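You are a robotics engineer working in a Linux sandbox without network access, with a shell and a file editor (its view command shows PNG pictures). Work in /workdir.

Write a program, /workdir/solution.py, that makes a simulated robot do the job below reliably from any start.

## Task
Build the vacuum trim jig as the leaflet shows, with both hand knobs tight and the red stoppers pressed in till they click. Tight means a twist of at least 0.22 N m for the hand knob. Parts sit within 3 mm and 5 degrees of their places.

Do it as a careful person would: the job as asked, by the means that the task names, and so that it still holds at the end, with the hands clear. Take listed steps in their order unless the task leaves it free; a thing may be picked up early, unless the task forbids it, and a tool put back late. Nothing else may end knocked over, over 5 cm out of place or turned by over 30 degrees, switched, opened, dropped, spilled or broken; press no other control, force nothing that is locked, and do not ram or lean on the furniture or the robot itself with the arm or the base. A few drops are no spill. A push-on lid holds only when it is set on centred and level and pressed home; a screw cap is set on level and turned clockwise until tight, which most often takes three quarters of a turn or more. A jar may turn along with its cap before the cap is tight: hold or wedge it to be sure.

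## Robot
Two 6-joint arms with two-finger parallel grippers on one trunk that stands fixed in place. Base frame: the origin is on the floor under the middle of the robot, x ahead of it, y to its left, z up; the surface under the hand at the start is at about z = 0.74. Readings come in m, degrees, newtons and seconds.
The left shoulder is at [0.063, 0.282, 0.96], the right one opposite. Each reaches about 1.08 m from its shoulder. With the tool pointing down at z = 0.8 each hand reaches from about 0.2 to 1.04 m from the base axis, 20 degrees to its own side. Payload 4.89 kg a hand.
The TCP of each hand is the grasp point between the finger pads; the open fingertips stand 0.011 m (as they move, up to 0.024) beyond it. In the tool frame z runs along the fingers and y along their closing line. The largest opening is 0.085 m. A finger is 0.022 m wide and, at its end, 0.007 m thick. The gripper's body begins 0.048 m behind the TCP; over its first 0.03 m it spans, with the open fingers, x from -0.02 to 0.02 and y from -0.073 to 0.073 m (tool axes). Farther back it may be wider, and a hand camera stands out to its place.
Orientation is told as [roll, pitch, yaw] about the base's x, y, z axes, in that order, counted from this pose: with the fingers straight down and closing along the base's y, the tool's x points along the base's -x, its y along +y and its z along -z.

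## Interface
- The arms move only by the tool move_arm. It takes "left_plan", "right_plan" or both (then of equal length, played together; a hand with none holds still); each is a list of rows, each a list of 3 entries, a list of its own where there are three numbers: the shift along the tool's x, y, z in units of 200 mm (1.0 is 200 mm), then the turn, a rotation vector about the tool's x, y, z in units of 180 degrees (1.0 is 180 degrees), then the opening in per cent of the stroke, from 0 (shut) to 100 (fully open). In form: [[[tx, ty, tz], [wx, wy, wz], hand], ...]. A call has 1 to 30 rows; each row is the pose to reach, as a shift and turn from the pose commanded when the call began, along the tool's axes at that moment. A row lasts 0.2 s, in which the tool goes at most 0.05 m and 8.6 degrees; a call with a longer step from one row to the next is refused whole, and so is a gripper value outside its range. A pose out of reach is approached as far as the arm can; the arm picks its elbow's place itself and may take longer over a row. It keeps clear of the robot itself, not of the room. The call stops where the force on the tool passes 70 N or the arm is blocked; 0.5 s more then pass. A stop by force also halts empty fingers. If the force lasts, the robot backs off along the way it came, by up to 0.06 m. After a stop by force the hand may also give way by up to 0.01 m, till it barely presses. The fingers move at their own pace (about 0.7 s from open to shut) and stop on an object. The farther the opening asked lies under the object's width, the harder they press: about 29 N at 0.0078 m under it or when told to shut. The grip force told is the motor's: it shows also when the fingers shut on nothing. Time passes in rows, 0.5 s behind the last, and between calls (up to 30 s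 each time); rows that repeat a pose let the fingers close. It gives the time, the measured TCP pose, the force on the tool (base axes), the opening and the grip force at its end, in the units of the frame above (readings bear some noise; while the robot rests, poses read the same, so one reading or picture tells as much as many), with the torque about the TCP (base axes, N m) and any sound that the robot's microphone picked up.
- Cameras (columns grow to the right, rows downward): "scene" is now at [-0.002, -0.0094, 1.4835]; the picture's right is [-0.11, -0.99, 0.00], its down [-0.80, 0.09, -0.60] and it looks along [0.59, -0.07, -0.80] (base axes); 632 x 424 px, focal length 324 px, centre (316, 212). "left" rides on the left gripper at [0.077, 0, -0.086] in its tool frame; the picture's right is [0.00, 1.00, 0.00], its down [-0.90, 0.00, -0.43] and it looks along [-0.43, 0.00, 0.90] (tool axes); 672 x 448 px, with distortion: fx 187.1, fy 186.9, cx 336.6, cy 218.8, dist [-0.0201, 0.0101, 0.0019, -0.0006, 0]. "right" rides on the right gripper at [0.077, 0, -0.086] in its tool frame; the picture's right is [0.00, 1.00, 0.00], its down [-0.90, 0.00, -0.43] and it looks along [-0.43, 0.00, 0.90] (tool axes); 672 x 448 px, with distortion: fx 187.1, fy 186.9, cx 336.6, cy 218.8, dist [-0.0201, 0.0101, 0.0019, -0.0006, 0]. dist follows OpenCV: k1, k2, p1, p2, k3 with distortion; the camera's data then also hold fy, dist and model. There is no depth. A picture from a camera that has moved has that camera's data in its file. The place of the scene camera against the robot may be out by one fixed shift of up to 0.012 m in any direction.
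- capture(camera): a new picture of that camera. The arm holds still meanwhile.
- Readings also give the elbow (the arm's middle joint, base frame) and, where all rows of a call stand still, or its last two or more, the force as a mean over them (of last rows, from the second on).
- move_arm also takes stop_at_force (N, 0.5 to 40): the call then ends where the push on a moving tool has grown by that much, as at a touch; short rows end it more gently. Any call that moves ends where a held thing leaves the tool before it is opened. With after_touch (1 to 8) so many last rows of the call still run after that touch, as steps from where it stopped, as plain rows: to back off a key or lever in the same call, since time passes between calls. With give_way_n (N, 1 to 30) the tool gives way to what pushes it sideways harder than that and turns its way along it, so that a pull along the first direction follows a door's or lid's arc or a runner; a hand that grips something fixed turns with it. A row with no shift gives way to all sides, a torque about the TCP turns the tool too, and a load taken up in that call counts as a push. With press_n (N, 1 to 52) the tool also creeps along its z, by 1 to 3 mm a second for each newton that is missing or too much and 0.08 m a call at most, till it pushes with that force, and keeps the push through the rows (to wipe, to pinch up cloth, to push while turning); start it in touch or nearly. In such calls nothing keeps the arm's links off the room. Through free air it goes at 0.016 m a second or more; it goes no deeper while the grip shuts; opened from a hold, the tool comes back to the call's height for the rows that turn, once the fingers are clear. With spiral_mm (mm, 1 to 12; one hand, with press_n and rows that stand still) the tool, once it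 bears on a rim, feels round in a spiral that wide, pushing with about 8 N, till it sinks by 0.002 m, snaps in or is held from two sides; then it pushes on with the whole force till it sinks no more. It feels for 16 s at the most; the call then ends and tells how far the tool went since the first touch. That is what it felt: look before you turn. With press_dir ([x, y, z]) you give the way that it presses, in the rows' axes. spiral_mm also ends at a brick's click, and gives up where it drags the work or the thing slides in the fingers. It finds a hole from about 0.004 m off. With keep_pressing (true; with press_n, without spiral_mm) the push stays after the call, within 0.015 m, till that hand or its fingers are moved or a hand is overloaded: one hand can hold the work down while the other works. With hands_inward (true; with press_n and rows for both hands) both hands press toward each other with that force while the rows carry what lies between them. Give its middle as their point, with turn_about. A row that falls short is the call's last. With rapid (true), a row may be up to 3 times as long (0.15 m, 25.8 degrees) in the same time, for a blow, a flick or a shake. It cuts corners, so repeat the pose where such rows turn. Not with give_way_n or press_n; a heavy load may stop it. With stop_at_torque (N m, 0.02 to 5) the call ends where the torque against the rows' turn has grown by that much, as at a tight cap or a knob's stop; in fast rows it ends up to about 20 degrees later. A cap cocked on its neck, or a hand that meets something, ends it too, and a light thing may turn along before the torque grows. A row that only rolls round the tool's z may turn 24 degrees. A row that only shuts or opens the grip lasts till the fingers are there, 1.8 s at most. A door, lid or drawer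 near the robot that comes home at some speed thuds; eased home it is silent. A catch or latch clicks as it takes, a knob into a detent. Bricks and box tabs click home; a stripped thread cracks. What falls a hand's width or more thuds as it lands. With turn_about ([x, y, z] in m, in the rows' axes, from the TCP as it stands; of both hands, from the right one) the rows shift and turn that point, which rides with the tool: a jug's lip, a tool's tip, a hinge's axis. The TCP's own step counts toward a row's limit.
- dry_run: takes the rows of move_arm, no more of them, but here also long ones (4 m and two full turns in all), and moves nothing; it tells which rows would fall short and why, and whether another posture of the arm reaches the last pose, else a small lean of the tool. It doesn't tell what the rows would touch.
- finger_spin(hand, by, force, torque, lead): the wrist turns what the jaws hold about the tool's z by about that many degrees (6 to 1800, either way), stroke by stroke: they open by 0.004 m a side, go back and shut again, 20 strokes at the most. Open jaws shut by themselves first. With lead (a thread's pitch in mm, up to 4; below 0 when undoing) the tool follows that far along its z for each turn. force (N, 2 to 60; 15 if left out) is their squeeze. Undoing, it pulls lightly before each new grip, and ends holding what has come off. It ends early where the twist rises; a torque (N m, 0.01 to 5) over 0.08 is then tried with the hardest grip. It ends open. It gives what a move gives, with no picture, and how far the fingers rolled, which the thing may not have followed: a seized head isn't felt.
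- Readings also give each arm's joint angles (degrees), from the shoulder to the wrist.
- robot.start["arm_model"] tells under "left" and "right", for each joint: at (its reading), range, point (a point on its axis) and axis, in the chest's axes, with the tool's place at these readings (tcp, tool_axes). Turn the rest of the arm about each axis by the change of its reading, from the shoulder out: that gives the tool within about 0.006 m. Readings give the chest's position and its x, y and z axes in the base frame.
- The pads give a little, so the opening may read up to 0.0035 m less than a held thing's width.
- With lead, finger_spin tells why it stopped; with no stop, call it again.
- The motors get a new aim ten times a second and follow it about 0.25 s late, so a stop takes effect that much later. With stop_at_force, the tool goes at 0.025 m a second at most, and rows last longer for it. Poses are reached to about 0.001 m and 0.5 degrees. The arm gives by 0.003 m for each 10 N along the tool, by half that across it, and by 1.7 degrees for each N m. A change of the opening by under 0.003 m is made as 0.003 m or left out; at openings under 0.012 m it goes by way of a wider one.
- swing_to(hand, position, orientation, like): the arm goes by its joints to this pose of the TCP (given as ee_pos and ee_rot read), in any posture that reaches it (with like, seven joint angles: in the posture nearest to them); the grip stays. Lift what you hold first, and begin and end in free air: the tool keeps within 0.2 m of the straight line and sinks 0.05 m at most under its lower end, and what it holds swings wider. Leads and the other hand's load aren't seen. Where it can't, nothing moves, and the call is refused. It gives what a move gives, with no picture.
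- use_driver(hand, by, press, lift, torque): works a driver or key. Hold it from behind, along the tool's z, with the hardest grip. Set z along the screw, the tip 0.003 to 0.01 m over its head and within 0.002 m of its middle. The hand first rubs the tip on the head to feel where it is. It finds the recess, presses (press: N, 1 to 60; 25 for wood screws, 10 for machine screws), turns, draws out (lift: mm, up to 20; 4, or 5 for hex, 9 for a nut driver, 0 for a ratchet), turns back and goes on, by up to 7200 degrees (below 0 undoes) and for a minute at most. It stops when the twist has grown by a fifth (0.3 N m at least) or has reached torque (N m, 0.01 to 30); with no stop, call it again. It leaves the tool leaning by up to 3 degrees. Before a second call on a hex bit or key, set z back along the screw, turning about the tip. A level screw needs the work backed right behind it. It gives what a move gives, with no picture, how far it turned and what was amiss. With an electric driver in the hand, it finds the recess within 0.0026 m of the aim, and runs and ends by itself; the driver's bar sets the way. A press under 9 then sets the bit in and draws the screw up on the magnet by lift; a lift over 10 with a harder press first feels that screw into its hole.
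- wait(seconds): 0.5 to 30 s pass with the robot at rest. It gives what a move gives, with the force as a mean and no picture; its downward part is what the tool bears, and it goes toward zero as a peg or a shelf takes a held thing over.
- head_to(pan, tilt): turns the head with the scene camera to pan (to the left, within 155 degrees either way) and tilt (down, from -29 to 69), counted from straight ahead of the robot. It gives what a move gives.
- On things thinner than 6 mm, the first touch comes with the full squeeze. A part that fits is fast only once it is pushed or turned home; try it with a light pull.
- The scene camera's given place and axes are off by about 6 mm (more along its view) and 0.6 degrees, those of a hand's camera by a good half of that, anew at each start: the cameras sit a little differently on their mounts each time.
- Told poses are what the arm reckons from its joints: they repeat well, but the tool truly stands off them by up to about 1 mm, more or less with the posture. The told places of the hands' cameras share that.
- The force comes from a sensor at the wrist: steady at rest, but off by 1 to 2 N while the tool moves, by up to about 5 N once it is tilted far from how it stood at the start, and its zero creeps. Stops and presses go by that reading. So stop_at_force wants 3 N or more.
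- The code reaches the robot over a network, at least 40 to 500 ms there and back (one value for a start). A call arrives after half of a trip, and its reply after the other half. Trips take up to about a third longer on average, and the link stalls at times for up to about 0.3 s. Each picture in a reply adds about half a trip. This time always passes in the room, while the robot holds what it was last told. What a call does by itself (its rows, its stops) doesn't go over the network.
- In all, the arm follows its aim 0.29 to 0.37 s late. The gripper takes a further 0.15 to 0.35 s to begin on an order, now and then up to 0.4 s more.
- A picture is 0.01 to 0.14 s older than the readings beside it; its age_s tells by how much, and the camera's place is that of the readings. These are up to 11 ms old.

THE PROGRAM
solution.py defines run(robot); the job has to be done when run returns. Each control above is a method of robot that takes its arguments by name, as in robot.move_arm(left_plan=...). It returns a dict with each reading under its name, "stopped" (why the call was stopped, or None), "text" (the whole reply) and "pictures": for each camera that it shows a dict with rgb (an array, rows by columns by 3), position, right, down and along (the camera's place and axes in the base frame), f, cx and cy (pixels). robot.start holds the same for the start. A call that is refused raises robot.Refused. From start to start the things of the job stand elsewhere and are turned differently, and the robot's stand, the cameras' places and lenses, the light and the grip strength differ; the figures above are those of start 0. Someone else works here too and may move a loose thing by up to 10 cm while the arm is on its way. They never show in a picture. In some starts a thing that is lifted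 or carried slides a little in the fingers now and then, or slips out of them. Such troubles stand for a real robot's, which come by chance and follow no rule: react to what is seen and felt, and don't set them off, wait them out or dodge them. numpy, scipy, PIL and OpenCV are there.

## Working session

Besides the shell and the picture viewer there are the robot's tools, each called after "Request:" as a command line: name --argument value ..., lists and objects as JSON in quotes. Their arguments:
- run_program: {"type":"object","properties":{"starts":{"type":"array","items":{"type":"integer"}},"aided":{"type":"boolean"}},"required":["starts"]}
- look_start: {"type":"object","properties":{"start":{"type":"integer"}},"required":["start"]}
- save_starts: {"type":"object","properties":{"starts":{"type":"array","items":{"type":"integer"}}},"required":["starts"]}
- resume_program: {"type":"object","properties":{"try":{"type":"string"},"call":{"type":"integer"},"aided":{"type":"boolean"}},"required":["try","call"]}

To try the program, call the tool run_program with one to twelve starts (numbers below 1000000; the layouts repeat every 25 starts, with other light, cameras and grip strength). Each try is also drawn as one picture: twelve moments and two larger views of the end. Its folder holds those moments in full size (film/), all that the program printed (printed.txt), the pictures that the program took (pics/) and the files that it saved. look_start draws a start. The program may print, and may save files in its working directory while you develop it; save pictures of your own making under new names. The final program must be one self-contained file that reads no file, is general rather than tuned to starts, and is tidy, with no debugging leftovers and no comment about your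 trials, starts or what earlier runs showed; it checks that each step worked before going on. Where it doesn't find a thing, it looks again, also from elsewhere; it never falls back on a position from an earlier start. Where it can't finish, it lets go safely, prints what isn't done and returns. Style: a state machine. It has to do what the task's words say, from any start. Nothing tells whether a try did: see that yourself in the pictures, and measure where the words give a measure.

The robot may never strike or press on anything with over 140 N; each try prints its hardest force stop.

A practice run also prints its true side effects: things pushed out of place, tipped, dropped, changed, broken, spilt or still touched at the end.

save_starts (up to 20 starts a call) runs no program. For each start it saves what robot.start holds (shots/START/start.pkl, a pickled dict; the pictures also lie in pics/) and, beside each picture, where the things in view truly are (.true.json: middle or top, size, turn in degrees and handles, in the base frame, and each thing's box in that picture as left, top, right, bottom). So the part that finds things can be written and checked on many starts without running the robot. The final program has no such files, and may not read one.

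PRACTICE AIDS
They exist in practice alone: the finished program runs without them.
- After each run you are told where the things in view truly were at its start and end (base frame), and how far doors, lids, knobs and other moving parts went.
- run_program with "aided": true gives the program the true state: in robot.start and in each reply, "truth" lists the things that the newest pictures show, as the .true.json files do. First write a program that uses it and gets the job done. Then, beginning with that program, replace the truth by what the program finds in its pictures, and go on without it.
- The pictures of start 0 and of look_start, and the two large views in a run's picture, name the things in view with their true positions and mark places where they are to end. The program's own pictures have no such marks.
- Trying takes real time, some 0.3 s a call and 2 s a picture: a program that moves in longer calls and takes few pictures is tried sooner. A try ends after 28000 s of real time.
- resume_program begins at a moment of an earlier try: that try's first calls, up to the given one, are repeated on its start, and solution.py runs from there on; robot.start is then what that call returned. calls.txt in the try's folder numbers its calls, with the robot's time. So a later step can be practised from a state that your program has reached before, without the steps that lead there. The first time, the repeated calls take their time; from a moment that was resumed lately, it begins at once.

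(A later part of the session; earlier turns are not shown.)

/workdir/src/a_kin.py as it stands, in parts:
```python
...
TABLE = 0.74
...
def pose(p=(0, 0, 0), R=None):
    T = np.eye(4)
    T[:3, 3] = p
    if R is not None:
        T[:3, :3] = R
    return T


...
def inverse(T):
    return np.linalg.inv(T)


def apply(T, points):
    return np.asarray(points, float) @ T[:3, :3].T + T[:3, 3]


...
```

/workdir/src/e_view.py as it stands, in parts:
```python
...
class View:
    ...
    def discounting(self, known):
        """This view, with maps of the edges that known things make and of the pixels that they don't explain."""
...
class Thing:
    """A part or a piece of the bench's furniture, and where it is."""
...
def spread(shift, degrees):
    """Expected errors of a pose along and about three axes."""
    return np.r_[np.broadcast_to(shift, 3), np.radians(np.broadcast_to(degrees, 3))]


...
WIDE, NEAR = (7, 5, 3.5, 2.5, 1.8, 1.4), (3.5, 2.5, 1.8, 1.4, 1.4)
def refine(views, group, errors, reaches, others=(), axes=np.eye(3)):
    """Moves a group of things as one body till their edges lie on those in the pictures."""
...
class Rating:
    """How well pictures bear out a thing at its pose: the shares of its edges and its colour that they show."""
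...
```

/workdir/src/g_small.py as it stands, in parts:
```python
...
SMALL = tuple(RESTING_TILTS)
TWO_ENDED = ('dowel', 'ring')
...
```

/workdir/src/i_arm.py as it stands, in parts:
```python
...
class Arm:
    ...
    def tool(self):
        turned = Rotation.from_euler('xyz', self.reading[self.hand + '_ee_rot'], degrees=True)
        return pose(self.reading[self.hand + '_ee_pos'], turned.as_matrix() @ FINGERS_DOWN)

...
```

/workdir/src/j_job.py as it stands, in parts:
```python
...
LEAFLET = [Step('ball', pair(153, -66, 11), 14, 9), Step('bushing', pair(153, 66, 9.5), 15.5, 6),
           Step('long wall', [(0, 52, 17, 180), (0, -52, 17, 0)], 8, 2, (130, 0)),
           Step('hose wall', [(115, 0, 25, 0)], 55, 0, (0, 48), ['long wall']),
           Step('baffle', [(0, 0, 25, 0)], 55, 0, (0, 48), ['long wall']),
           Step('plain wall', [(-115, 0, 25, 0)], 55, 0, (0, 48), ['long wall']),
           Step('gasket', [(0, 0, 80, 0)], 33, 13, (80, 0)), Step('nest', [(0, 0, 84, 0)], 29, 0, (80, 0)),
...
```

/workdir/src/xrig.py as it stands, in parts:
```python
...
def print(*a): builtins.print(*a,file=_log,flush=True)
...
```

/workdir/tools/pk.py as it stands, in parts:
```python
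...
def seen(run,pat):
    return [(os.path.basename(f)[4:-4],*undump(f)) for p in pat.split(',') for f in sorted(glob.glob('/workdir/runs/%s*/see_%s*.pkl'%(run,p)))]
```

```bash
cd /workdir; cat src/j_job.py src/y_dev.py src/x5.py; cat tools/lib.py tools/pk.py tools/see.py tools/lg.sh tools/ed.py; ls tools
```

```text
# ---------------------------------------------------------------- the leaflet

class Step:
    """A step of the leaflet: a kind of part and its seats on the base (x, y, z in mm, and yaw).

    The part meets its guides when it is entry mm over its seat, and may be let go up to drop mm over it.
    It meets them at the points that lie span from its middle, and its hosts are the parts that guide it.
    """

    def __init__(self, kind, seats, entry, drop=0, span=(0, 0), hosts=()):
        self.kind, self.entry, self.drop, self.hosts = kind, entry * MM, drop * MM, hosts
        self.seats = [flat_pose(x * MM, y * MM, z * MM, yaw) for x, y, z, yaw in seats]
        self.guides = np.outer((-MM, MM), (*span, 0))


def pair(x, y, z):
    return [(-x, y, z, 0), (x, y, z, 0)]


LEAFLET = [Step('ball', pair(153, -66, 11), 14, 9), Step('bushing', pair(153, 66, 9.5), 15.5, 6),
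           Step('long wall', [(0, 52, 17, 180), (0, -52, 17, 0)], 8, 2, (130, 0)),
           Step('hose wall', [(115, 0, 25, 0)], 55, 0, (0, 48), ['long wall']),
           Step('baffle', [(0, 0, 25, 0)], 55, 0, (0, 48), ['long wall']),
           Step('plain wall', [(-115, 0, 25, 0)], 55, 0, (0, 48), ['long wall']),
           Step('gasket', [(0, 0, 80, 0)], 33, 13, (80, 0)), Step('nest', [(0, 0, 84, 0)], 29, 0, (80, 0)),
           Step('ring', pair(80, 0, 96), 17, 12), Step('knob', pair(80, 0, 106), 7),
           Step('dowel', pair(28, 0, 100), 12, 3, hosts=['nest']), Step('stopper', pair(62, -32, 87), 9, 3, hosts=['nest']),
           Step('crown', [(0, 0, 112, 0)], 22, 0, (28, 0), ['dowel'])]
PITCH, TIGHT = 0.00125, 0.31    # the studs' thread, and the twist in N m that a knob is given


# ---------------------------------------------------------------- what is where

IN_HAND = spread((0.002, 0.0003, 0.002), (0.7, 5, 0.5))
IN_SEAT = spread((0.001, 0.001, 0.0003), (0.2, 0.2, 0.5))
SEEN_ANEW = spread((0.005, 0.005, 0.0005), (0.06, 0.06, 2))
IN_SIGHT = 0.42    # the share of its edges that a close view shows of a thing that is there


class Bench:
    """The jig as far as it is built, and all else that lies on the bench."""

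    def __init__(self, base, scene):
        self.base, self.built, self.loose = base, [base], []
        self.open_seats = [(step, seat) for step in LEAFLET for seat in step.seats]
        self.seats = {}    # for each built part: its pose on the base as the leaflet has it
        self.set_frame(scene)

    def set_frame(self, scene):
        """The bench's frame lies under the base, with its front towards the robot."""
        self.frame = self.base.pose @ flat_pose(0, 0, 0, 180 * (self.base.pose[0, 1] < 0))
        self.backdrop = Thing('backdrop', self.frame)
        self.fixtures = [find_leaflet(scene, self.frame)]

    def things(self, but=None):
        return [thing for thing in self.built + self.fixtures + self.loose if thing is not but]

    def obstacles(self, but=None):
        return self.things(but) + [self.backdrop]

    def region(self, half, front, back):
        return Region(self.frame, (-half, half), (front, back))

    def missing(self):
        wanted = Counter(['rack'] + [step.kind for step, _ in self.open_seats])
        return list((wanted - Counter(thing.kind for thing in self.loose)).elements())

    def recognise(self, views, region):
        """Drops the things that have left a region, and adds the missing ones that lie there."""
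        self.regain_jig(views, region)
        for thing in [thing for thing in self.loose if region.holds(thing.middle)]:
            if has_gone(views, thing, self.things(thing)):
                note('GONE', thing.kind)  #D
                self.loose.remove(thing)
        before = len(self.loose)  #D
        large = find_large(views, self.missing(), self.things(), region.widened(0.08))
        if len(self.fixtures) == 1:
            self.fixtures += [Thing('rest', shifted(thing.pose, -0.014 * UP)) for thing in large if thing.kind == 'gasket']
        self.loose += large
        self.loose += find_small(views, [kind for kind in self.missing() if kind in SMALL], self.things(), region)
        for t in self.loose[before:]: note('found', t.kind, apply(inverse(self.frame), t.middle) * 1e3, 'tilt %.0f' % angle_between(t.pose[:3, 2], UP))  #D
        note('missing', self.missing())  #D
        keep('survey', views, self.things())  #D

    def move_jig(self, T):
        """Takes the base to stand at a new pose, with all that is built on it."""
        change = flat_pose(*T[:2, 3], TABLE, yaw_of(T)) @ inverse(self.base.pose)
        for thing in self.built:
            thing.pose = change @ thing.pose

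    def regain_jig(self, views, region):
        """Finds the jig anew, by its topmost flat part, if the views show that it has been moved."""
        top = [thing for thing in self.built if thing.kind in ('base', 'gasket', 'nest')][-1]
        probe = Thing(top.kind, top.pose)
        if has_gone(views, probe, self.things(top)):
            foot = top.pose[2, 3] - TABLE
            level = foot + {'base': 0.025, 'gasket': 0.004, 'nest': 0.012}[top.kind]
            found = [thing for rating, thing in find_flat(views, [top.kind], pose(foot * UP), level, region.widened(0.15), 2, [])
                     if rating.borne_out and gap(thing.pose, top.pose)[1] < 90]
            probe = found[0] if found else top
            note('JIG MOVED', gap(probe.pose, top.pose))  #D
        self.move_jig(probe.pose @ inverse(top.pose) @ self.base.pose)

    def jig_in(self, view):
        """The length of the jig's edges that a view should show, and the share of them that it does show."""
        ratings = [Rating([view], thing, self.things(thing)) for thing in self.built if thing.kind not in SMALL]
        length = sum(rating.length for rating in ratings)
        return length, sum(rating.length * rating.edges for rating in ratings) / max(length, 1)

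    def sight_jig(self, view):
        """Follows the jig; gives the base's pose as this view shows it, which takes in the arm's own error here."""
        group, before = [Thing(thing.kind, thing.pose) for thing in self.built], self.base.pose
        refine([view], group, SEEN_ANEW, WIDE, self.fixtures + self.loose)
        self.move_jig(group[0].pose)
        length, share = self.jig_in(view)
        D = inverse(before) @ group[0].pose; note('base seen', D[:3, 3] * 1e3, np.degrees(rotvec(D[:3, :3])), 'length %.0f edges %.2f' % (length, share))  #D
        if length > 100 and share < 0.35:
            self.move_jig(before)
            raise Upset('the jig is not where it was')
        return group[0].pose

    def sight_seat(self, view, step, seat):
        """The pose that a part is to take, going by the base and by the parts that guide it."""
        seen = self.sight_jig(view)
        jig = flat_pose(*seen[:3, 3], yaw_of(seen))
        goal = flat_pose(*apply(seen, seat[:3, 3]), yaw_of(seen @ seat))
        planned, actual = [], []
        for host in self.built:
            if host.kind in step.hosts:
                meant = jig @ self.seats[host]
                found = Thing(host.kind, seen @ inverse(self.base.pose) @ host.pose)
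                refine([view], [found], IN_SEAT, NEAR, self.things(host), found.pose[:3, :3])
                guide = np.clip(apply(inverse(meant), goal[:3, 3] + step.entry * UP),
                                host.shape.corners.min(0), host.shape.corners.max(0))
                planned.append(apply(meant, guide)[:2])
                actual.append(apply(found.pose, guide)[:2])
                note('  host', host.kind, (actual[-1] - planned[-1]) @ jig[:2, :2] * 1e3, 'edges %.2f' % Rating([view], found, self.things(host)).edges)  #D
        if planned:
            lines = [complex(*(points[-1] - points[0])) for points in (actual, planned)]
            goal = twisted(goal, np.r_[np.mean(actual, 0) - np.mean(planned, 0), 0, 0, 0,
                                       np.angle(lines[0] * lines[1].conjugate())], goal[:3, 3])
        return goal

    def build_in(self, part, seat, meant):
        self.loose.remove(part)
        self.built.append(part)
        self.seats[part] = meant
        self.open_seats = [entry for entry in self.open_seats if entry[1] is not seat]


def set_on(kind, T, goal):
    """The pose at a goal that a part at a pose takes with the least turn."""
    if kind in ROUND + ('knob',):
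        if kind in TWO_ENDED and T[2, 2] < 0:
            goal = goal @ pose(2 * SHAPES[kind].middle, turn('x', 180))
        return pose(goal[:3, 3], aligning(T[:3, 2], goal[:3, 2]) @ T[:3, :3])
    return min(symmetric(kind, goal), key=lambda S: gap(S, T)[1])


def slid_pose(view, part, others):
    """The pose of a part that has slid or swung between the pads, by trying many."""
    pads, tries = apply(view.tool, (0, 0, 0.012)), []
    swing = min(0.006 / part.shape.radius, 0.2)
    for x, z, pitch in product((-0.01, -0.005, 0, 0.005, 0.01), (-0.004, 0, 0.004, 0.009), np.arange(-3, 4) * swing):
        trial = Thing(part.kind, twisted(part.pose, np.r_[view.tool[:3, :3] @ (x, 0, z), pitch * view.tool[:3, 1]], pads))
        refine([view], [trial], IN_HAND, (5, 3, 1.8, 1.4), others, view.tool[:3, :3])
        distance, angle = gap(trial.pose, part.pose)
        tries.append((Rating([view], trial, others).edges - 5 * distance - angle / 400, trial.pose))
    return max(tries, key=lambda entry: entry[0])[1]


# ---------------------------------------------------------------- development harness
import builtins, pickle, time, glob, os, traceback, resource
np.set_printoptions(precision=2, suppress=True, linewidth=200)
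_log = open('log.txt', 'w'); _t0 = time.time(); builtins.print('   0.0 began', time.ctime(), file=_log); _P = [None]
def note(*a):
    builtins.print('%6.1f' % (_P[0].clock if _P[0] else 0), *a, file=_log, flush=True)
_KNOWN = ('clock', 'left_', 'right_', 'chest', 'head pan', 'truth')
def extra(r):
    return ' / '.join(l for l in r['text'].split('\n') if l.strip() and not l.startswith(_KNOWN) and 'joints allow' not in l and l != r['stopped'])[:400]
class Proxy:
    def __init__(s, robot):
        s.r = robot; s.start = robot.start; s.Refused = robot.Refused; s.calls = 0; s.clock = robot.start['clock']; s.truth = robot.start.get('truth'); s.pics = 0
    def __getattr__(s, name):
        f = getattr(s.r, name)
        def call(**k):
            s.calls += 1; r = f(**k); s.clock = r.get('clock', s.clock); s.truth = r.get('truth') or s.truth
            return r
        return call
class _Pickler(pickle.Pickler):
    def persistent_id(s, o):
        if isinstance(o, type) and globals().get(o.__name__) is o and o.__module__ == Thing.__module__: return ('class', o.__name__)
        if isinstance(o, Shape): return ('shape', [k for k in SHAPES if SHAPES[k] is o][0])
        if isinstance(o, Proxy): return ('robot', 0)
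        if isinstance(o, np.ndarray) and o.dtype == np.float32 and o.shape[:2] == (448, 672): return ('none', 0)
class _Unpickler(pickle.Unpickler):
    def persistent_load(s, p):
        return globals()[p[1]] if p[0] == 'class' else SHAPES[p[1]] if p[0] == 'shape' else _P[0] if p[0] == 'robot' else None
def dump(o, f):
    with open(f, 'wb') as h: _Pickler(h).dump(o)
def undump(f):
    import gc
    o = _Unpickler(open(f, 'rb')).load()
    for v in gc.get_objects():
        if isinstance(v, View) and v.__dict__.get('smooth', 0) is None: del v.__dict__['smooth']
    return o
def checkpoint(job, state):
    p = _P[0]; note('== %s call %d real %.0f cpu %.0f mem %.0f' % (state.__name__, p.calls, time.time() - _t0, time.process_time(), resource.getrusage(0).ru_maxrss / 1e3), getattr(job.part, 'kind', ''))
    if state.__name__ in SAVE_AT: dump((job, state.__name__, p.calls), 'state_%04d_%.1f.pkl' % (p.calls, p.clock))
def keep(tag, views, things):
    p = _P[0]; dump((views, things), 'see_%04d_%s.pkl' % (p.calls, tag))
SAVE_AT = ('choose', 'carry', 'recover')
def run(robot):
    p = _P[0] = Proxy(robot)
    try:
        if p.clock > 0:
            start = os.getcwd().split('_start')[-1]
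            note('resume', os.getcwd(), p.clock); f = min(sorted(glob.glob('/workdir/runs/*_start%s/state_*.pkl' % start))[::-1], key=lambda f: abs(float(f[:-4].split('_')[-1]) - p.clock))
            job, name, p.calls = undump(f); note('resumed', f)
            if abs(float(f[:-4].split('_')[-1]) - p.clock) > 1:
                for a in job.arms: a.reading = p.start; a.aim = a.tool
            if 'patch' in globals(): name = patch(job) or name
            job.run(getattr(job, name))
        else:
            job = Job(p)
            job.run(job.find_base)
    except Exception:
        note(traceback.format_exc()); print(traceback.format_exc()[-700:])
STOP_AT='none'
_choose=Job.choose
def choose(self):
    if self.bench.open_seats and self.bench.open_seats[0][0].kind==STOP_AT: return None
    return _choose(self)
Job.choose=choose
def patch(job):
    def new(step): return next(s for s in LEAFLET if s.kind==step.kind)
    def seat(step,T): return None if T is None else min(new(step).seats,key=lambda S:gap(S,T)[0])
    if not isinstance(job.bench,Bench):
        b=Bench.__new__(Bench); b.base,b.built,b.frame=job.base,job.built,job.bench
        b.loose=job.loose+[t for t in job.fixtures if t.kind=='rack']; b.fixtures=[t for t in job.fixtures if t.kind!='rack']
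        b.backdrop=Thing('backdrop',b.frame); b.seats=job.seats; b.open_seats=job.open_seats
        job.bench=b; job.failure=job.seat=job.drop=job.goal=job.shelf=None; job.hints=[]; job.snags=Counter(); job.setbacks=job.trials=job.strokes=0; job.scans=1; job.views=[]
        for a in job.arms: a.shunned=[]
        for k in ('base','built','loose','fixtures','seats','open_seats','backdrop'): job.__dict__.pop(k,None)
        note([t.kind for t in b.loose],[t.kind for t in b.fixtures],[t.kind for t in b.built])
    b=job.bench
    b.open_seats=[(new(s),seat(s,T)) for s,T in b.open_seats]
    if job.step: job.seat=seat(job.step,job.seat); job.step=new(job.step)
import sys,glob,pickle,time
sys.path.insert(0,'/workdir/tools')
for _f in sorted(glob.glob('/workdir/src/[a-w]_*.py')): exec(compile(open(_f).read(),_f,'exec'))
from data import load
def note(*a): pass
np.set_printoptions(precision=2,suppress=True,linewidth=170)
def draw(view,things,scale=2,crop=None,colour=(0,255,0),mask=False,occl=True):
    im=view.rgb.copy()
    if mask: im[view.open==0]=im[view.open==0]//2+np.array([0,0,100],np.uint8)
    x0,y0,x1,y1=crop or (0,0,im.shape[1],im.shape[0])
    im=cv2.warpAffine(im,np.array([[scale,0,(0.5-x0)*scale-0.5],[0,scale,(0.5-y0)*scale-0.5]],float),(int((x1-x0)*scale),int((y1-y0)*scale)),flags=cv2.INTER_CUBIC)
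    for i,(shape,T) in enumerate([(t.shape,t.pose) for t in things]):
        p,a,l=(q[0] for q in shape.outline(apply(inverse(T),view.eye)[None]))
        P=apply(T,p[l>0])
        if occl: P=P[~hidden_by(things[:i]+things[i+1:],P,view.eye)]
        uv=view.project(P); uv=uv[view.shows(uv)]
        for u in (uv+0.5-(x0,y0))*scale-0.5: cv2.circle(im,(int(round(u[0])),int(round(u[1]))),0 if scale<3 else 1,colour,-1)
    return im
def sheet(ims,cols,f='/workdir/view/a.png'):
    h=max(i.shape[0] for i in ims); w=max(i.shape[1] for i in ims)
    W=np.zeros((h*((len(ims)+cols-1)//cols),w*cols,3),np.uint8)
    for k,i in enumerate(ims): W[k//cols*h:k//cols*h+i.shape[0],k%cols*w:k%cols*w+i.shape[1]]=i
    cv2.imwrite(f,W[...,::-1])
def label(im,t,row=0):
    cv2.putText(im,str(t),(2,12+12*row),0,0.42,(0,0,0),3); cv2.putText(im,str(t),(2,12+12*row),0,0.42,(255,255,0),1); return im
def truth_base(d):
    b=[t for t in d['things'] if t['name']=='jig base'][0]; return flat_pose(*b['centre'][:2],TABLE,b['yaw'])
def calibrated(s,tags=('survey','calib')):
    d=load(s); M=pickle.load(open('/workdir/view/mounts.pkl','rb')); cams={h:Camera() for h in HANDS}; vs=[]
    for h in HANDS:
        if (s,h) in M: cams[h].mount=M[s,h]
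    vs=[View(l['pic'],cams[l['cam']],0.0853) for l in d['log'] if l['tag'] in tags]
    d['views']=vs; d['cams']=cams; d['base']=M[s,'baseleft']; d['bench']=d['base']@flat_pose(0,0,0,180*(s==3))
    for c in cams.values():
        if any(v.camera is c for v in vs): c.balance([v for v in vs if v.camera is c],Region(d['bench'],(-.45,.45),(-.26,.2)).points(0.02).reshape(-1,3))
    return d
def crop_at(v,P,mm=32,px=160):
    uv=v.project(np.array(P)); 
    if not v.shows(uv): return None
    r=np.linalg.norm(v.eye-P); z=unit(np.array(P)-v.eye); x=unit(np.cross(z,UP+1e-6)); y=np.cross(z,x)
    g=(np.arange(px)-px/2+0.5)/px*2*mm*1e-3
    X=np.array(P)+g[None,:,None]*x+g[:,None,None]*y
    return cv2.remap(v.rgb,np.float32(v.project(X)),None,cv2.INTER_CUBIC)
NAMES={'jig base':'base','small parts board':'rack','long wall':'long wall','plain end wall':'plain wall','holed baffle':'baffle','hose end wall':'hose wall','fiber gasket':'gasket','resin nest':'nest','crown block':'crown','tooling ball':'ball','hand knob':'knob','flanged bushing':'bushing','port stopper':'stopper','spacer ring':'ring','dowel pin':'dowel'}
def truth_poses(d):
    out=[]
    for t in d['things']:
        if t['name'] in NAMES and t['tilt']==0:
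            T=flat_pose(*t['centre'][:2],t['foot_top_z'][0],t['yaw'])
            if t['name']=='hose end wall': T=T@pose((-0.011,0,0))
            if t['name']=='jig base': T=d['base']
            out.append((NAMES[t['name']],T))
    if not any(k=='rack' for k,T in out): out.append(('rack',d['base']@pose((0,-0.172,0))))
    return out

def truth_err(d,th):
    best=None
    for t in d['things']:
        if NAMES.get(t['name'])==th.kind:
            e=(th.middle-t['centre'])*1e3
            if best is None or np.linalg.norm(e)<best[0]: best=(np.linalg.norm(e),wrap(yaw_of(th.pose)-t['yaw']),angle_between(th.pose[:3,2],UP)-t['tilt'])
    return best or (999,0,0)
from lib import *
import os
os.chdir('/tmp'); exec(open('/workdir/src/y_dev.py').read().split('SAVE_AT =')[0].replace("open('log.txt', 'w')","None"))
Thing.__module__='x'
def note(*a): pass
def seen(run,pat):
    return [(os.path.basename(f)[4:-4],*undump(f)) for p in pat.split(',') for f in sorted(glob.glob('/workdir/runs/%s*/see_%s*.pkl'%(run,p)))]
from lib import *
import os
os.chdir('/tmp'); exec(open('/workdir/src/y_dev.py').read().split('SAVE_AT =')[0].replace("open('log.txt', 'w')","None"))
Thing.__module__='x'
# usage: see.py run pattern [crop mm] [cols] [scale]
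run=sys.argv[1]; files=[f for p in sys.argv[2].split(',') for f in sorted(glob.glob('/workdir/runs/%s*/see_%s*.pkl'%(run,p)))]
crop=eval(sys.argv[3]) if len(sys.argv)>3 else None; cols=int(sys.argv[4]) if len(sys.argv)>4 else 2; scale=float(sys.argv[5]) if len(sys.argv)>5 else 1
ims=[]
for f in files:
    views,things=undump(f)
    for v in views[:6]:
        ims.append(label(draw(v,things if os.environ.get('RAW') is None else [],scale,crop),os.path.basename(f)[4:-4]))
sheet(ims,cols); print(len(ims))
#!/bin/bash
# condensed log: lg.sh run [from] [to]
f=$(ls -d /workdir/runs/$1*|tail -1)/log.txt
awk -v a=${2:-0} -v b=${3:-99999} '($1+0>=a && $1+0<=b) || $1+0==0' $f | grep -v '^ *0.0 \| route \| settle \|play . [0-9]* {\(.rapid.: True\)\?} .* w [0-9.]*  $' | sed 's/  */ /g; s/\[ /[/g; s/ \]/]/g; s/ real [0-9]* cpu [0-9]* mem [0-9]*//' | cut -c1-${W:-230}
def sub(f,a,b,n=1):
    f=f if f.startswith('/') else '/workdir/src/'+f
    s=open(f).read(); assert s.count(a)>=1,(f,a); assert n==0 or s.count(a)==1,('many',f,a); open(f,'w').write(s.replace(a,b))
def between(f,a,b,new):
    f='/workdir/src/'+f; s=open(f).read(); i=s.index(a); j=len(s) if b is None else s.index(b,i); open(f,'w').write(s[:i]+new+s[j:])
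build.sh
cal0.py
calall.py
col0.py
col1.py
crops0.py
data.py
dim_base.py
dim_parts.py
dims.py
ed.py
geo.py
handpic.py
leaf.py
lg.sh
lib.py
lint.py
mont.py
odd.py
ortho0.py
pk.py
see.py
survey.py
t_bad.py
t_base.py
t_big.py
t_big2.py
t_cal.py
t_nov.py
t_one.py
t_plan.py
t_small.py
t_small2.py
t_small3.py
t_why.py
```

```bash
cd /workdir; for r in 036_start106 036_start109 036_start111; do echo "== $r"; W=150 tools/lg.sh $r | grep -E ' plan | hold |RETRY|SLID|touch' | awk '/plan/{k=$3} k!="long"&&k!="hose"&&k!="baffle"&&k!="plain"&&k!="gasket"&&k!="nest"&&k!="crown"' | sed 's/ colour [0-9.]*//; s/cost //; s/ drop.*//; s/edges //' | cut -d' ' -f2- | cut -c1-75 | head -62; done; tail -1 runs/036_start106/log.txt; grep '== finish' runs/036_start10*/log.txt
```

```text
== 036_start106
138.6 == plan call 70 ball
138.6 plan ball left 0.7 tilts 0 0 w 0.016 seat [153. -66. 11.]
162.4 hold [0.88 -0.01 0.13] [-0. 0.95 -0.] 0.47
170.4 hold [0.81 0.02 -0.08] [0.01 1.64 -0.] 0.44
180.1 == plan call 89 ball
180.1 plan ball left 1.3 tilts 0 0 w 0.016 seat [-153. -66. 11.]
193.3 hold [0.63 0.01 0.13] [-0. 1.46 0.] 0.49
199.4 RETRY ball
200.8 hold [0.31 0.05 0.1] [-0.04 1.04 0.] 0.50
209.9 RETRY ball
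211.4 hold [0.13 0.04 0.2] [-0.04 0.59 0.] 0.53
216.3 RETRY ball
217.7 hold [-0.08 0.05 0.17] [-0.05 0.09 0.] 0.50
220.9 RETRY ball
222.4 hold [-0.1 -0. 0.15] [-0. 0.11 -0.] 0.57
225.7 RETRY ball
227.2 hold [-0.01 0.02 0.16] [-0.02 0.22 0.] 0.57
236.6 SLID? 0.41 -> 0.42 (np.float64(0.0001070814951214723), np.float64(0.4
236.6 hold [-0.05 -0.03 0.16] [0.05 0.26 -0.] 0.41
247.3 == plan call 135 bushing
247.3 plan bushing right 0.7 tilts 0 0 w 0.024 seat [153. 66. 9.5]
266.9 hold [0.21 0.12 0.66] [-0.01 -0.06 0.] 0.74
274.9 hold [0.15 0.02 -0.01] [0.01 0.29 0.] 0.84
284.2 == plan call 154 bushing
284.2 plan bushing left 1.7 tilts 15 15 w 0.024 seat [-153. 66. 9.5]
305.0 hold [0.01 0.18 0.53] [-0.06 -0.56 0.01] 0.72
317.2 hold [0.25 0.04 -0.21] [0.01 0.18 -0.] 0.79
319.5 == plan call 172 long wall
343.3 == plan call 186 long wall
381.8 == plan call 211 hose wall
406.3 == plan call 225 baffle
437.7 == plan call 239 plain wall
474.0 == plan call 256 gasket
496.6 == plan call 269 nest
534.5 == plan call 291 ring
534.5 plan ring left 1.1 tilts 0 0 w 0.022 seat [-80. 0. 96.]
550.6 hold [0.44 0.14 0.29] [0.06 -1.07 0.] 0.83
560.4 hold [0.06 0.03 -0.06] [0.01 -0.25 0.] 0.66
569.6 == plan call 310 ring
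569.6 plan ring left 1.0 tilts 1 0 w 0.022 seat [80. 0. 96.]
586.6 hold [0.45 0.15 0.19] [0.09 -0.47 0.] 0.77
596.6 hold [0.03 0.03 -0.07] [0.05 -0.41 0.] 0.69
611.6 == plan call 331 knob
611.6 plan knob right 9.7 tilts 3 3 w 0.044 seat ASIDE 102
640.8 hold [0.57 0.06 0.22] [-0.03 -0.55 0.06] 0.59
658.6 == plan call 346 knob
658.6 plan knob right 7.3 tilts 57 45 w 0.044 seat ASIDE 0
681.7 hold [0.94 0.01 -0.41] [0.08 1.76 -0.04] 0.65
693.3 == plan call 358 knob
693.3 plan knob left 0.8 tilts 0 0 w 0.012 seat [-80. 0. 106.]
714.8 hold [0.17 0.03 0.47] [0.02 1.05 0.01] 0.69
725.4 touch [0.76 0.06 6.32]
839.8 == plan call 406 knob
839.8 plan knob left 7.4 tilts 42 60 w 0.044 seat ASIDE 0
862.3 hold [0.33 0.08 -0.61] [-0.25 -0.2 0.14] 0.71
874.1 == plan call 418 knob
874.1 plan knob right 0.8 tilts 0 0 w 0.012 seat [80. 0. 106.]
894.3 hold [0.79 0.07 0.06] [0.03 1.88 0.08] 0.66
900.8 touch [0.26 0.29 5.21]
== plan call 460 dowel
plan dowel left 0.2 tilts 0 0 w 0.01 seat [-28. 0. 100.]
hold [0.64 0.01 0.04] [-0.03 1.04 0.] 0.62
== 036_start109
128.5 == plan call 71 ball
128.5 plan ball left 1.1 tilts 15 15 w 0.016 seat [153. -66. 11.]
142.8 hold [0.31 -0.02 0.16] [-0.02 -0.03 -0.] 0.47
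150.8 hold [-0.21 -0.01 -0.1] [-0.02 -0.5 -0.] 0.49
159.8 == plan call 90 ball
159.8 plan ball left 0.7 tilts 0 0 w 0.016 seat [-153. -66. 11.]
172.4 hold [-0.14 -0.01 0.11] [0.01 -1.06 -0.] 0.62
179.1 hold [0.12 -0.01 0.02] [0.02 0.05 0.] 0.65
187.2 == plan call 108 bushing
187.2 plan bushing left 0.7 tilts 0 0 w 0.024 seat [-153. 66. 9.5]
202.0 hold [0.33 -0.02 0.03] [-0.05 -0.61 0.] 0.71
207.3 hold [0.26 -0.05 -0.33] [-0.05 0.06 -0.] 0.68
216.8 == plan call 125 bushing
216.8 plan bushing right 0.7 tilts 0 0 w 0.024 seat [153. 66. 9.5]
234.6 hold [-0.31 0.01 0.49] [0. -0.44 0.] 0.69
240.1 hold [0.54 0.01 -0.37] [0.02 0.67 0.] 0.76
241.9 == plan call 139 long wall
293.2 == plan call 177 long wall
348.2 == plan call 221 hose wall
372.4 == plan call 236 baffle
393.1 == plan call 248 plain wall
415.7 == plan call 262 gasket
438.6 == plan call 277 nest
456.2 == plan call 286 nest
494.0 == plan call 310 ring
494.0 plan ring left 1.3 tilts 0 0 w 0.022 seat [80. 0. 96.]
516.5 hold [0.91 -0.05 0.8] [-0.03 0.35 0.] 0.80
522.7 RETRY ring
523.9 hold [-0.09 -0.03 0.13] [-0.02 0. 0.] 0.79
529.7 hold [0.08 -0.04 -0.] [-0.02 0.14 -0.] 0.66
537.6 == plan call 334 ring
537.6 plan ring right 1.3 tilts 0 0 w 0.022 seat [-80. 0. 96.]
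557.9 hold [-0.18 0.02 0.23] [0.02 -0.03 0.] 0.91
562.2 hold [-0.08 0.01 0.12] [0.02 -0.25 0.] 0.86
576.6 == plan call 353 knob
576.6 plan knob left 11.3 tilts 10 12 w 0.03 seat ASIDE 102
601.4 hold [0.3 0.03 0.42] [0.07 1.71 -0.13] 0.51
619.3 == plan call 369 knob
619.3 plan knob right 6.9 tilts 54 45 w 0.044 seat ASIDE 0
640.5 hold [0.97 -0.01 -1.09] [-0.01 3.16 0.03] 0.68
651.0 == plan call 381 knob
651.0 plan knob left 0.8 tilts 0 0 w 0.012 seat [-80. 0. 106.]
670.5 hold [0.74 0.01 0.35] [-0. 0.92 0.] 0.72
675.7 touch [-0.33 -0.02 7.26]
782.1 == plan call 427 knob
782.1 plan knob right 9.9 tilts 3 3 w 0.044 seat ASIDE 102
808.3 hold [0.58 0.01 0.47] [-0.09 -1.2 0.06] 0.55
823.7 == plan call 442 knob
823.7 plan knob right 7.3 tilts 57 45 w 0.044 seat ASIDE 0
844.3 hold [1.63 -0.05 -0.18] [0.15 2. -0.09] 0.66
854.7 == plan call 454 knob
854.7 plan knob left 0.8 tilts 0 0 w 0.012 seat [80. 0. 106.]
873.4 hold [0.59 0.01 0.28] [0.02 0.93 0.01] 0.71
876.1 touch [-0.11 -0.16 7.39]
977.3 == plan call 495 dowel
977.3 plan dowel left 0.7 tilts 14 15 w 0.01 seat [28. 0. 100.]
993.3 hold [-0.03 -0. -0.01] [-0.01 -0.05 -0.] 0.42
RETRY dowel
hold [-0.07 -0. -0.04] [0.01 -0.06 0.] 0.44
SLID? 0.30 -> 0.51 (np.float64(0.0034366843975498595), np.float64(8.6777899
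hold [1.68 0. 3.] [0.01 8.68 0.] 0.30
== plan call 519 dowel
== 036_start111
135.8 == plan call 70 ball
135.8 plan ball right 1.5 tilts 0 0 w 0.016 seat [153. -66. 11.]
150.2 hold [-0.44 0.02 -0.16] [0.04 -0.41 -0.] 0.44
161.4 hold [0.4 0.03 0.03] [0.02 0.49 -0.] 0.45
175.9 == plan call 91 ball
175.9 plan ball left 0.7 tilts 0 0 w 0.016 seat [-153. -66. 11.]
200.6 == plan call 103 ball
200.6 plan ball left 0.7 tilts 0 0 w 0.016 seat [-153. -66. 11.]
212.3 SLID? 0.31 -> 0.39 (np.float64(0.0026217298263777637), np.float64(8.2
212.3 hold [0.01 0.01 -0.34] [-0.01 0.85 -0.] 0.31
221.1 SLID? 0.35 -> 0.39 (np.float64(0.010339673199899771), np.float64(0.17
221.1 hold [0.55 0. -0.16] [0.01 1.1 -0.] 0.35
231.4 == plan call 121 bushing
231.4 plan bushing left 0.7 tilts 0 0 w 0.024 seat [-153. 66. 9.5]
266.6 == plan call 137 bushing
266.6 plan bushing right 1.3 tilts 0 0 w 0.024 seat [153. 66. 9.5]
285.7 hold [-0.33 0.05 1.26] [0.08 0.5 -0.] 0.65
291.0 hold [-0.29 0.01 -0.09] [0.04 -1.11 0.] 0.73
306.9 == plan call 156 bushing
306.9 plan bushing right 11.2 tilts 45 45 w 0.024 seat ASIDE 90
337.4 hold [0.15 0.15 0.49] [0.04 -0.73 -0.02] 0.51
354.9 == plan call 170 bushing
354.9 plan bushing left 3.2 tilts 17 60 w 0.024 seat [-153. 66. 9.5]
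376.4 hold [0.35 0.01 -0.22] [0. 0.14 0.] 0.88
384.3 hold [-0.06 0.02 -0.11] [0.01 -0.23 0.] 0.85
386.8 == plan call 185 long wall
410.1 == plan call 199 long wall
451.3 == plan call 226 hose wall
479.0 == plan call 240 baffle
505.4 == plan call 255 plain wall
533.4 == plan call 268 gasket
565.3 == plan call 284 nest
593.9 == plan call 297 nest
641.6 == plan call 320 ring
641.6 plan ring right 1.2 tilts 0 0 w 0.022 seat [-80. 0. 96.]
659.7 hold [-0.08 0.02 0.15] [-0.01 -0.18 -0.] 0.75
666.6 hold [-0.12 -0. -0.02] [-0.01 -0.9 -0.] 0.62
676.1 == plan call 337 ring
676.1 plan ring left 1.4 tilts 0 0 w 0.022 seat [80. 0. 96.]
698.2 hold [-0.06 0.04 0.14] [0.01 -1.28 0.] 0.77
703.7 hold [0.05 0.04 -0.13] [0.02 -0.76 0.] 0.78
719.2 == plan call 356 knob
719.2 plan knob left 9.8 tilts 3 3 w 0.044 seat ASIDE 102
755.4 == plan call 370 knob
755.4 plan knob left 10.2 tilts 3 3 w 0.044 seat ASIDE 102
776.3 hold [-0.09 0.02 0.51] [0.08 -0.94 -0.03] 0.54
793.5 == plan call 384 knob
793.5 plan knob left 7.3 tilts 57 45 w 0.044 seat ASIDE 0
818.0 hold [-1.31 -0.02 -0.3] [0.13 -4.34 -0.06] 0.48
829.5 == plan call 396 knob
829.5 plan knob right 0.8 tilts 0 0 w 0.012 seat [-80. 0. 106.]
853.4 hold [0.52 0.12 1.06] [0.08 1.77 0.13] 0.52
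861.0 touch [0.33 0.09 5.6]
995.9 == plan call 452 knob
995.9 plan knob left 9.8 tilts 3 3 w 0.044 seat ASIDE 102
hold [0.04 0.12 0.88] [0.11 5.23 -0.13] 0.54
== plan call 466 knob
plan knob right 7.4 tilts 57 45 w 0.044 seat ASIDE 0
SLID? 0.42 -> 0.61 (np.float64(0.0013074696387848775), np.float64(0.6270484
hold [1.19 0.08 0.54] [-0.02 -0.63 -0.03] 0.42
== plan call 479 knob
plan knob left 0.9 tilts 0 0 w 0.012 seat [-80. 0. 106.]
1202.8    play l 18 {'rapid': True} off [ 0.57 -0.13  1.9 ] F [ 0.3 -0.4 -0.4] w 56.0  
runs/036_start106/log.txt:1197.5 == finish call 566 real 3482 cpu 135 mem 609 crown
runs/036_start109/log.txt:1194.8 == finish call 610 real 3474 cpu 164 mem 607 crown
```

```bash
cd /workdir; W=200 tools/lg.sh 036_start111 228 268; W=200 tools/lg.sh 036_start111 736 757;  W=200 tools/lg.sh 036_start109 990 1030; W=200 tools/lg.sh 036_start109 240 345 | grep -E 'hold|over|entered|RETRY|base seen|SEATED'
```

```text
 231.4 inspect bushing moved 0.4 0.0 tilt 0 bushing 122/0.71
 231.4 == plan call 121 bushing
 231.4 plan bushing left cost 0.7 tilts 0 0 w 0.024 seat [-153. 66. 9.5] drop 0.003
 231.4 == fetch call 121 bushing
 236.9 fetch bushing moved 0.5 0.0 edges 0.76 colour 0.85 len 46
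 240.4 play l 11 {'stop_at_force': 6} off [0.97 -0.41 0.59] F [-0.5 0. 0.2] w 38.5 
 241.9 gripped 22.3 for 24.0 29.9
 241.9 == carry call 125 bushing
 244.6 play l 15 {'rapid': True} off [-163.84 -77.79 33.06] F [0. -0.2 -0.1] w 0.0 stopped in row 9 (left hand): the held thing left the tool 
 244.6 UPSET stopped in row 9 (left hand): the held thing left the tool; the commanded pose is now the measured one
 244.6 SETBACK 1 stopped in row 9 (left hand): the held thing left the tool; the commanded pose is now the measured one
 244.6 == recover call 126 bushing
 244.6 LOST bushing
 248.1 == choose call 127 bushing
 248.1 == search call 127 bushing
 248.1 search [-75.83 -97.64 15.]
 259.0 found bushing [-61.8 -150.8 31.39] tilt 180
 259.0 missing []
 259.0 == choose call 133 bushing
 259.0 == inspect call 133 bushing
 266.6 inspect bushing moved 0.7 0.0 tilt 0 bushing 116/0.79
 266.6 == plan call 137 bushing
 266.6 plan bushing right cost 1.3 tilts 0 0 w 0.024 seat [153. 66. 9.5] drop 0.0
 266.6 == fetch call 137 bushing
 742.0 found knob [-184.02 -220.24 9.37] tilt 102
 742.0 missing []
 742.0 == choose call 364 knob
 742.0 == inspect call 364 knob
 755.4 inspect knob moved 0.3 0.3 tilt 102 knob 167/0.45 dowel 2/0.16 knob 167/0.46
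 755.4 == plan call 370 knob
 755.4 plan knob left cost 10.2 tilts 3 3 w 0.044 seat ASIDE 102 drop 0.0
 755.4 == fetch call 370 knob
 993.3 == aim call 500 dowel
 993.3 hold [-0.03 -0. -0.01] [-0.01 -0.05 -0.] edges 0.42 colour 0.45
 993.3 base seen [0.01 0.15 -0.86] [0.06 -0.04 0.09] length 726 edges 0.69
 993.3 host nest [-0.74 0.92] edges 0.87
 998.6 == insert call 505 dowel
 998.6 over part off [0.22 0.01 13.99] [0.14 0.17 75.07] F [0.8 0.1 1.2] T [0.01 0.06 0.03]
1000.2 play l 5 {'stop_at_force': 4} off [-0.46 0.28 3.] F [0.2 1.4 1.] w 10.0 stopped in row 5 (left hand): FORCE 
1000.2 entered part off [-0.1 -0.06 10.99] [0.07 0.26 75.07] F [0.2 1.4 1.] T [-0.06 0.04 0.05]
1000.2 == withdraw call 506 dowel
1000.2 RETRY dowel
1001.6 == aim call 507 dowel
1001.6 hold [-0.07 -0. -0.04] [0.01 -0.06 0.] edges 0.44 colour 0.46
1001.6 base seen [0.16 -0.02 -0.72] [0.07 -0.03 0.01] length 729 edges 0.71
1001.6 host nest [-0.73 0.89] edges 0.86
1004.2 == insert call 510 dowel
1004.2 over part off [0.17 0.07 13.98] [-0.05 -0.46 75.09] F [0. 0.1 1.] T [0.01 -0.05 0.04]
1005.9 play l 5 {'stop_at_force': 4} off [0.07 0.24 2.9] F [0.5 1. 0.9] w 10.0 stopped in row 5 (left hand): FORCE 
1005.9 entered part off [-0.3 -0.01 10.88] [0.03 -0.39 75.07] F [0.5 1. 0.9] T [-0.04 0.01 0.04]
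1007.5 play l 4 {'stop_at_force': 8} off [0. -0.1 -0.39] F [-0.3 0.5 1.6] w 10.0 
1007.5 home part off [-0.22 -0.09 -0.42] [-0.03 -0.31 75.07] F [-0.3 0.5 1.6] T [0.02 -0.06 0.02]
1007.5 SLID? 0.30 -> 0.51 (np.float64(0.0034366843975498595), np.float64(8.677789956161437))
1007.5 hold [1.68 0. 3.] [0.01 8.68 0.] edges 0.30 colour 0.17
1007.5 height -1.8
1007.5 == release call 513 dowel
1010.8 == verify call 514 dowel
1010.8 base seen [-0.17 -0.04 -0.77] [0.04 -0.02 -0.02] length 719 edges 0.72
1010.8 SEATED dowel [0.05 0. -0.04] [0.03 0.02 0.] level [0.05 0.02 -0.] edges 0.48 colour 0.86
1010.8 == choose call 515 dowel
1010.8 == inspect call 515 dowel
1017.1 inspect dowel moved 0.7 1.3 tilt 1 dowel 27/0.61
1017.1 == plan call 519 dowel
1017.1 plan dowel left cost 0.3 tilts 1 0 w 0.01 seat [-28. 0. 100.] drop 0.0
1017.1 == fetch call 519 dowel
1021.9 fetch dowel moved 0.3 0.0 edges 0.60 colour 1.00 len 23
1024.8 play l 10 {'stop_at_force': 6} off [0.67 -0.03 0.01] F [0.5 0.4 0.4] w 24.4 
1026.3 gripped 10.0 for 10.0 43.5
1026.3 == carry call 523 dowel
1029.9 == aim call 524 dowel
1029.9 hold [-0. 0.01 -0.04] [-0.01 -0.07 0.] edges 0.65 colour 0.42
1029.9 base seen [-0.3 -0.03 -0.98] [0.09 -0.01 -0.1] length 889 edges 0.56
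1029.9 host nest [-0.67 0.56] edges 0.78
 240.1 hold [0.54 0.01 -0.37] [0.02 0.67 0.] edges 0.76 colour 0.92
 241.9 base seen [0.17 -0.1 0.] [0.02 0.03 -0.01] length 705 edges 0.82
 241.9 SEATED bushing [0.41 0.27 0.49] [-0.02 0.05 0.] level [0.28 0.42 0.02] edges 0.90 colour 0.91
 258.0 hold [0.72 -0.07 -0.21] [0.02 0.68 0.02] edges 0.78 colour 0.99
 258.0 base seen [1.51 -0.09 0.12] [0.01 -0.03 -0.24] length 391 edges 0.84
 265.7 over part off [-0.15 0.32 10.58] [-0.28 -0.28 0.01] F [0.6 -0.2 -1.9] T [0.03 0.1 -0.03]
 267.2 entered part off [0.06 0.32 7.08] [-0.28 -0.18 0.01] F [0.4 0.3 -1.1] T [-0.01 0.06 -0.02]
 267.2 RETRY long wall
 268.5 hold [-0.11 -0.07 -0.13] [0.06 -0.12 0.09] edges 0.79 colour 0.99
 268.5 base seen [-0.05 -0.12 0.04] [0. -0.02 0.] length 389 edges 0.83
 274.9 over part off [0. 0.16 10.09] [0.38 0.14 -0.08] F [0.6 0.7 -1.1] T [-0.09 0.09 -0.03]
 276.6 entered part off [0.12 -0.03 4.99] [0.28 0.74 -0.08] F [0.2 2.7 2.3] T [-0.34 0.07 -0.04]
 277.9 hold [-0.37 0.04 0.01] [-0.07 -0.64 0.11] edges 0.83 colour 0.99
 277.9 RETRY long wall
 279.8 hold [0.04 0.02 0.11] [-0.03 0.07 0.] edges 0.80 colour 0.99
 279.8 base seen [-0.05 -0.01 0.05] [0. -0.02 -0.03] length 391 edges 0.85
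 288.9 over part off [0.54 0. 9.18] [0.18 0.22 -0.05] F [0.9 -0.5 -1.2] T [0.12 0.15 0.]
 290.5 entered part off [0.44 0.1 3.88] [0.18 0.22 -0.05] F [-0.4 0.7 -0.9] T [-0.07 -0.05 0.]
 291.4 hold [-0.04 0. -0.06] [-0.01 -0.04 -0.02] edges 0.84 colour 0.99
 293.2 base seen [0.09 -0.13 -0.12] [0.01 -0.02 0.04] length 401 edges 0.86
 293.2 SEATED long wall [-0.07 -0.09 0.5] [0.08 0.14 0.04] level [-0.17 0.03 0.16] edges 0.85 colour 0.97
 305.4 hold [0.17 0.03 -0.33] [-0.26 0.34 0.26] edges 0.80 colour 0.98
 305.4 base seen [0.13 0.22 0.35] [0.04 -0. -0.03] length 427 edges 0.73
 309.1 over part off [0.13 -0.05 9.82] [-0.34 0.04 -0.12] F [0. 0. -1.1] T [0.01 -0.01 -0.03]
 311.1 entered part off [0.3 -0.06 5.34] [-0.24 -0.66 -0.12] F [0.2 0.7 -0.1] T [-0.02 -0.02 0.04]
 312.4 hold [-0.34 -0.11 0.01] [0.19 -0.67 0.01] edges 0.87 colour 0.98
 312.4 RETRY long wall
 314.3 hold [-0.03 -0.06 -0.07] [0.04 -0.03 -0.01] edges 0.82 colour 0.98
 314.3 base seen [-0.12 0.12 0.41] [0.03 -0.02 -0.] length 425 edges 0.70
 318.1 over part off [0.04 0.04 9.32] [0.02 -0.17 0.08] F [-0.8 0.6 -1.] T [-0.05 -0.1 -0.02]
 319.6 entered part off [-0.06 0.34 5.82] [0.02 -0.17 0.08] F [0.2 -0.2 -1.8] T [0.07 0.04 -0.01]
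 320.7 hold [-0.27 -0.07 -0.01] [0.06 -0.4 0.01] edges 0.84 colour 0.98
 320.7 RETRY long wall
 322.6 hold [0.04 -0.02 0.03] [0.01 0.09 0.01] edges 0.81 colour 0.97
 322.6 base seen [-0.07 0.15 0.27] [0.04 -0.02 -0.02] length 425 edges 0.75
 330.4 over part off [0.77 -0.21 9.93] [0.35 0.03 -0.02] F [0.5 0.2 -1.1] T [-0.01 0.07 -0.02]
 331.9 entered part off [0.37 -0.21 6.93] [0.35 0.03 -0.02] F [-0.1 0.2 -1.5] T [-0.01 -0.01 0.]
 331.9 RETRY long wall
 333.2 hold [-0.03 -0.01 -0.03] [0.02 -0.06 -0.03] edges 0.81 colour 0.98
 333.2 base seen [0.4 0.02 0.57] [0.03 0. 0.05] length 425 edges 0.61
 343.7 over part off [-0.64 -0.12 9.86] [-0.47 0.17 0.07] F [-0.1 0.4 -1.3] T [-0.04 -0.01 0.]
```

```bash
cd /workdir; export OMP_NUM_THREADS=1 OPENBLAS_NUM_THREADS=1; cat > tools/t_seat.py <<'E'
from pk import *
from collections import defaultdict
R=defaultdict(list)
for run in ('036_start106','036_start109','036_start111','035_start20'):
  for name,views,things in seen(run,'*seated,*hold'):
    base=things[0]; v=views[0]; kinds=[t.kind for t in things if np.linalg.norm((t.middle-base.middle)[:2])<0.17 and abs(apply(inverse(base.pose),t.middle)[1])<0.08]
    for st in LEAFLET:
        if st.kind not in SMALL: continue
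        if st.kind not in ('ball','bushing') and not any(t.kind=='nest' and abs(t.pose[2,3]-TABLE-0.084)<0.003 for t in things): continue
        for seat in st.seats:
            T=base.pose@seat
            if np.linalg.norm(T[:3,3]-v.eye)>0.17: continue
            there=[t for t in things if t.kind==st.kind and np.linalg.norm(t.pose[:3,3]-T[:3,3])<0.004 or t.kind==st.kind in TWO_ENDED and np.linalg.norm(t.middle-Thing(st.kind,T).middle)<0.004]
            if any(np.linalg.norm((t.pose[:3,3]-T[:3,3])[:2])<0.01 and t.kind in SMALL+('crown',) and t.pose[2,3]>T[2,3]+0.003 and t not in there for t in things): continue
            if there and 'hold' in name and np.linalg.norm(there[0].middle-v.tool[:3,3])<0.03: continue
            others=[t for t in things if t not in there]
            out=[]
            for w in (v,v.discounting(others)):
                th=Thing(st.kind,there[0].pose if there else T); refine([w],[th],spread(0.002,1.5),NEAR,others); r=Rating([w],th,others)
                out+=[r.edges,r.colour,r.evidence/max(r.length,1),r.length]
            if out[3]>18: R[st.kind,bool(there)].append(out)
for k in sorted(R):
    a=np.array(R[k]); print(k,len(a),*[np.percentile(a[:,j],(0,10,50,90,100)) for j in (0,4,1,6)],sep=' ')
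E
time python tools/t_seat.py
```

```text
   0.0 began Sat Dec 26 14:57:36 2026
('ball', True) 7 [0.53 0.58 0.64 0.7  0.7 ] [0.58 0.61 0.64 0.71 0.72] [0.48 0.52 0.63 0.67 0.69] [0.2  0.21 0.36 0.41 0.44]
('bushing', True) 1 [0.73 0.73 0.73 0.73 0.73] [0.77 0.77 0.77 0.77 0.77] [0.91 0.91 0.91 0.91 0.91] [0.34 0.34 0.34 0.34 0.34]
('dowel', False) 37 [0.01 0.05 0.09 0.14 0.17] [0.01 0.01 0.06 0.09 0.13] [0.2  0.44 0.67 0.79 1.  ] [-1.63 -0.95 -0.64 -0.35 -0.13]
('dowel', True) 5 [0.29 0.32 0.37 0.4  0.4 ] [0.28 0.28 0.3  0.39 0.41] [0.77 0.81 0.97 0.98 0.98] [0.   0.04 0.17 0.32 0.39]
('knob', False) 19 [0.03 0.06 0.13 0.21 0.29] [0.02 0.03 0.06 0.1  0.12] [0.28 0.46 0.76 0.99 0.99] [-2.1  -0.87 -0.67 -0.26 -0.24]
('knob', True) 29 [0.41 0.46 0.57 0.63 0.75] [0.32 0.46 0.56 0.62 0.74] [0.77 0.94 0.98 1.   1.  ] [0.02 0.13 0.23 0.3  0.33]
('ring', False) 7 [0.1  0.13 0.19 0.27 0.28] [0.04 0.05 0.1  0.13 0.14] [0.49 0.54 0.63 0.99 1.  ] [-1.05 -0.92 -0.58  0.29  0.48]
('ring', True) 2 [0.61 0.62 0.67 0.72 0.73] [0.63 0.64 0.68 0.73 0.74] [0.75 0.76 0.77 0.79 0.8 ] [0.41 0.42 0.46 0.51 0.52]
('stopper', False) 30 [0.02 0.04 0.15 0.21 0.23] [0.02 0.03 0.06 0.11 0.15] [0. 0. 0. 0. 0.] [-2.29 -2.16 -1.62 -1.25 -0.86]
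('stopper', True) 3 [0.59 0.59 0.59 0.64 0.65] [0.71 0.72 0.73 0.76 0.77] [0.99 0.99 1.   1.   1.  ] [1.46 1.51 1.73 1.84 1.86]
real	0m24.021s
user	0m23.325s
sys	0m0.509s
```

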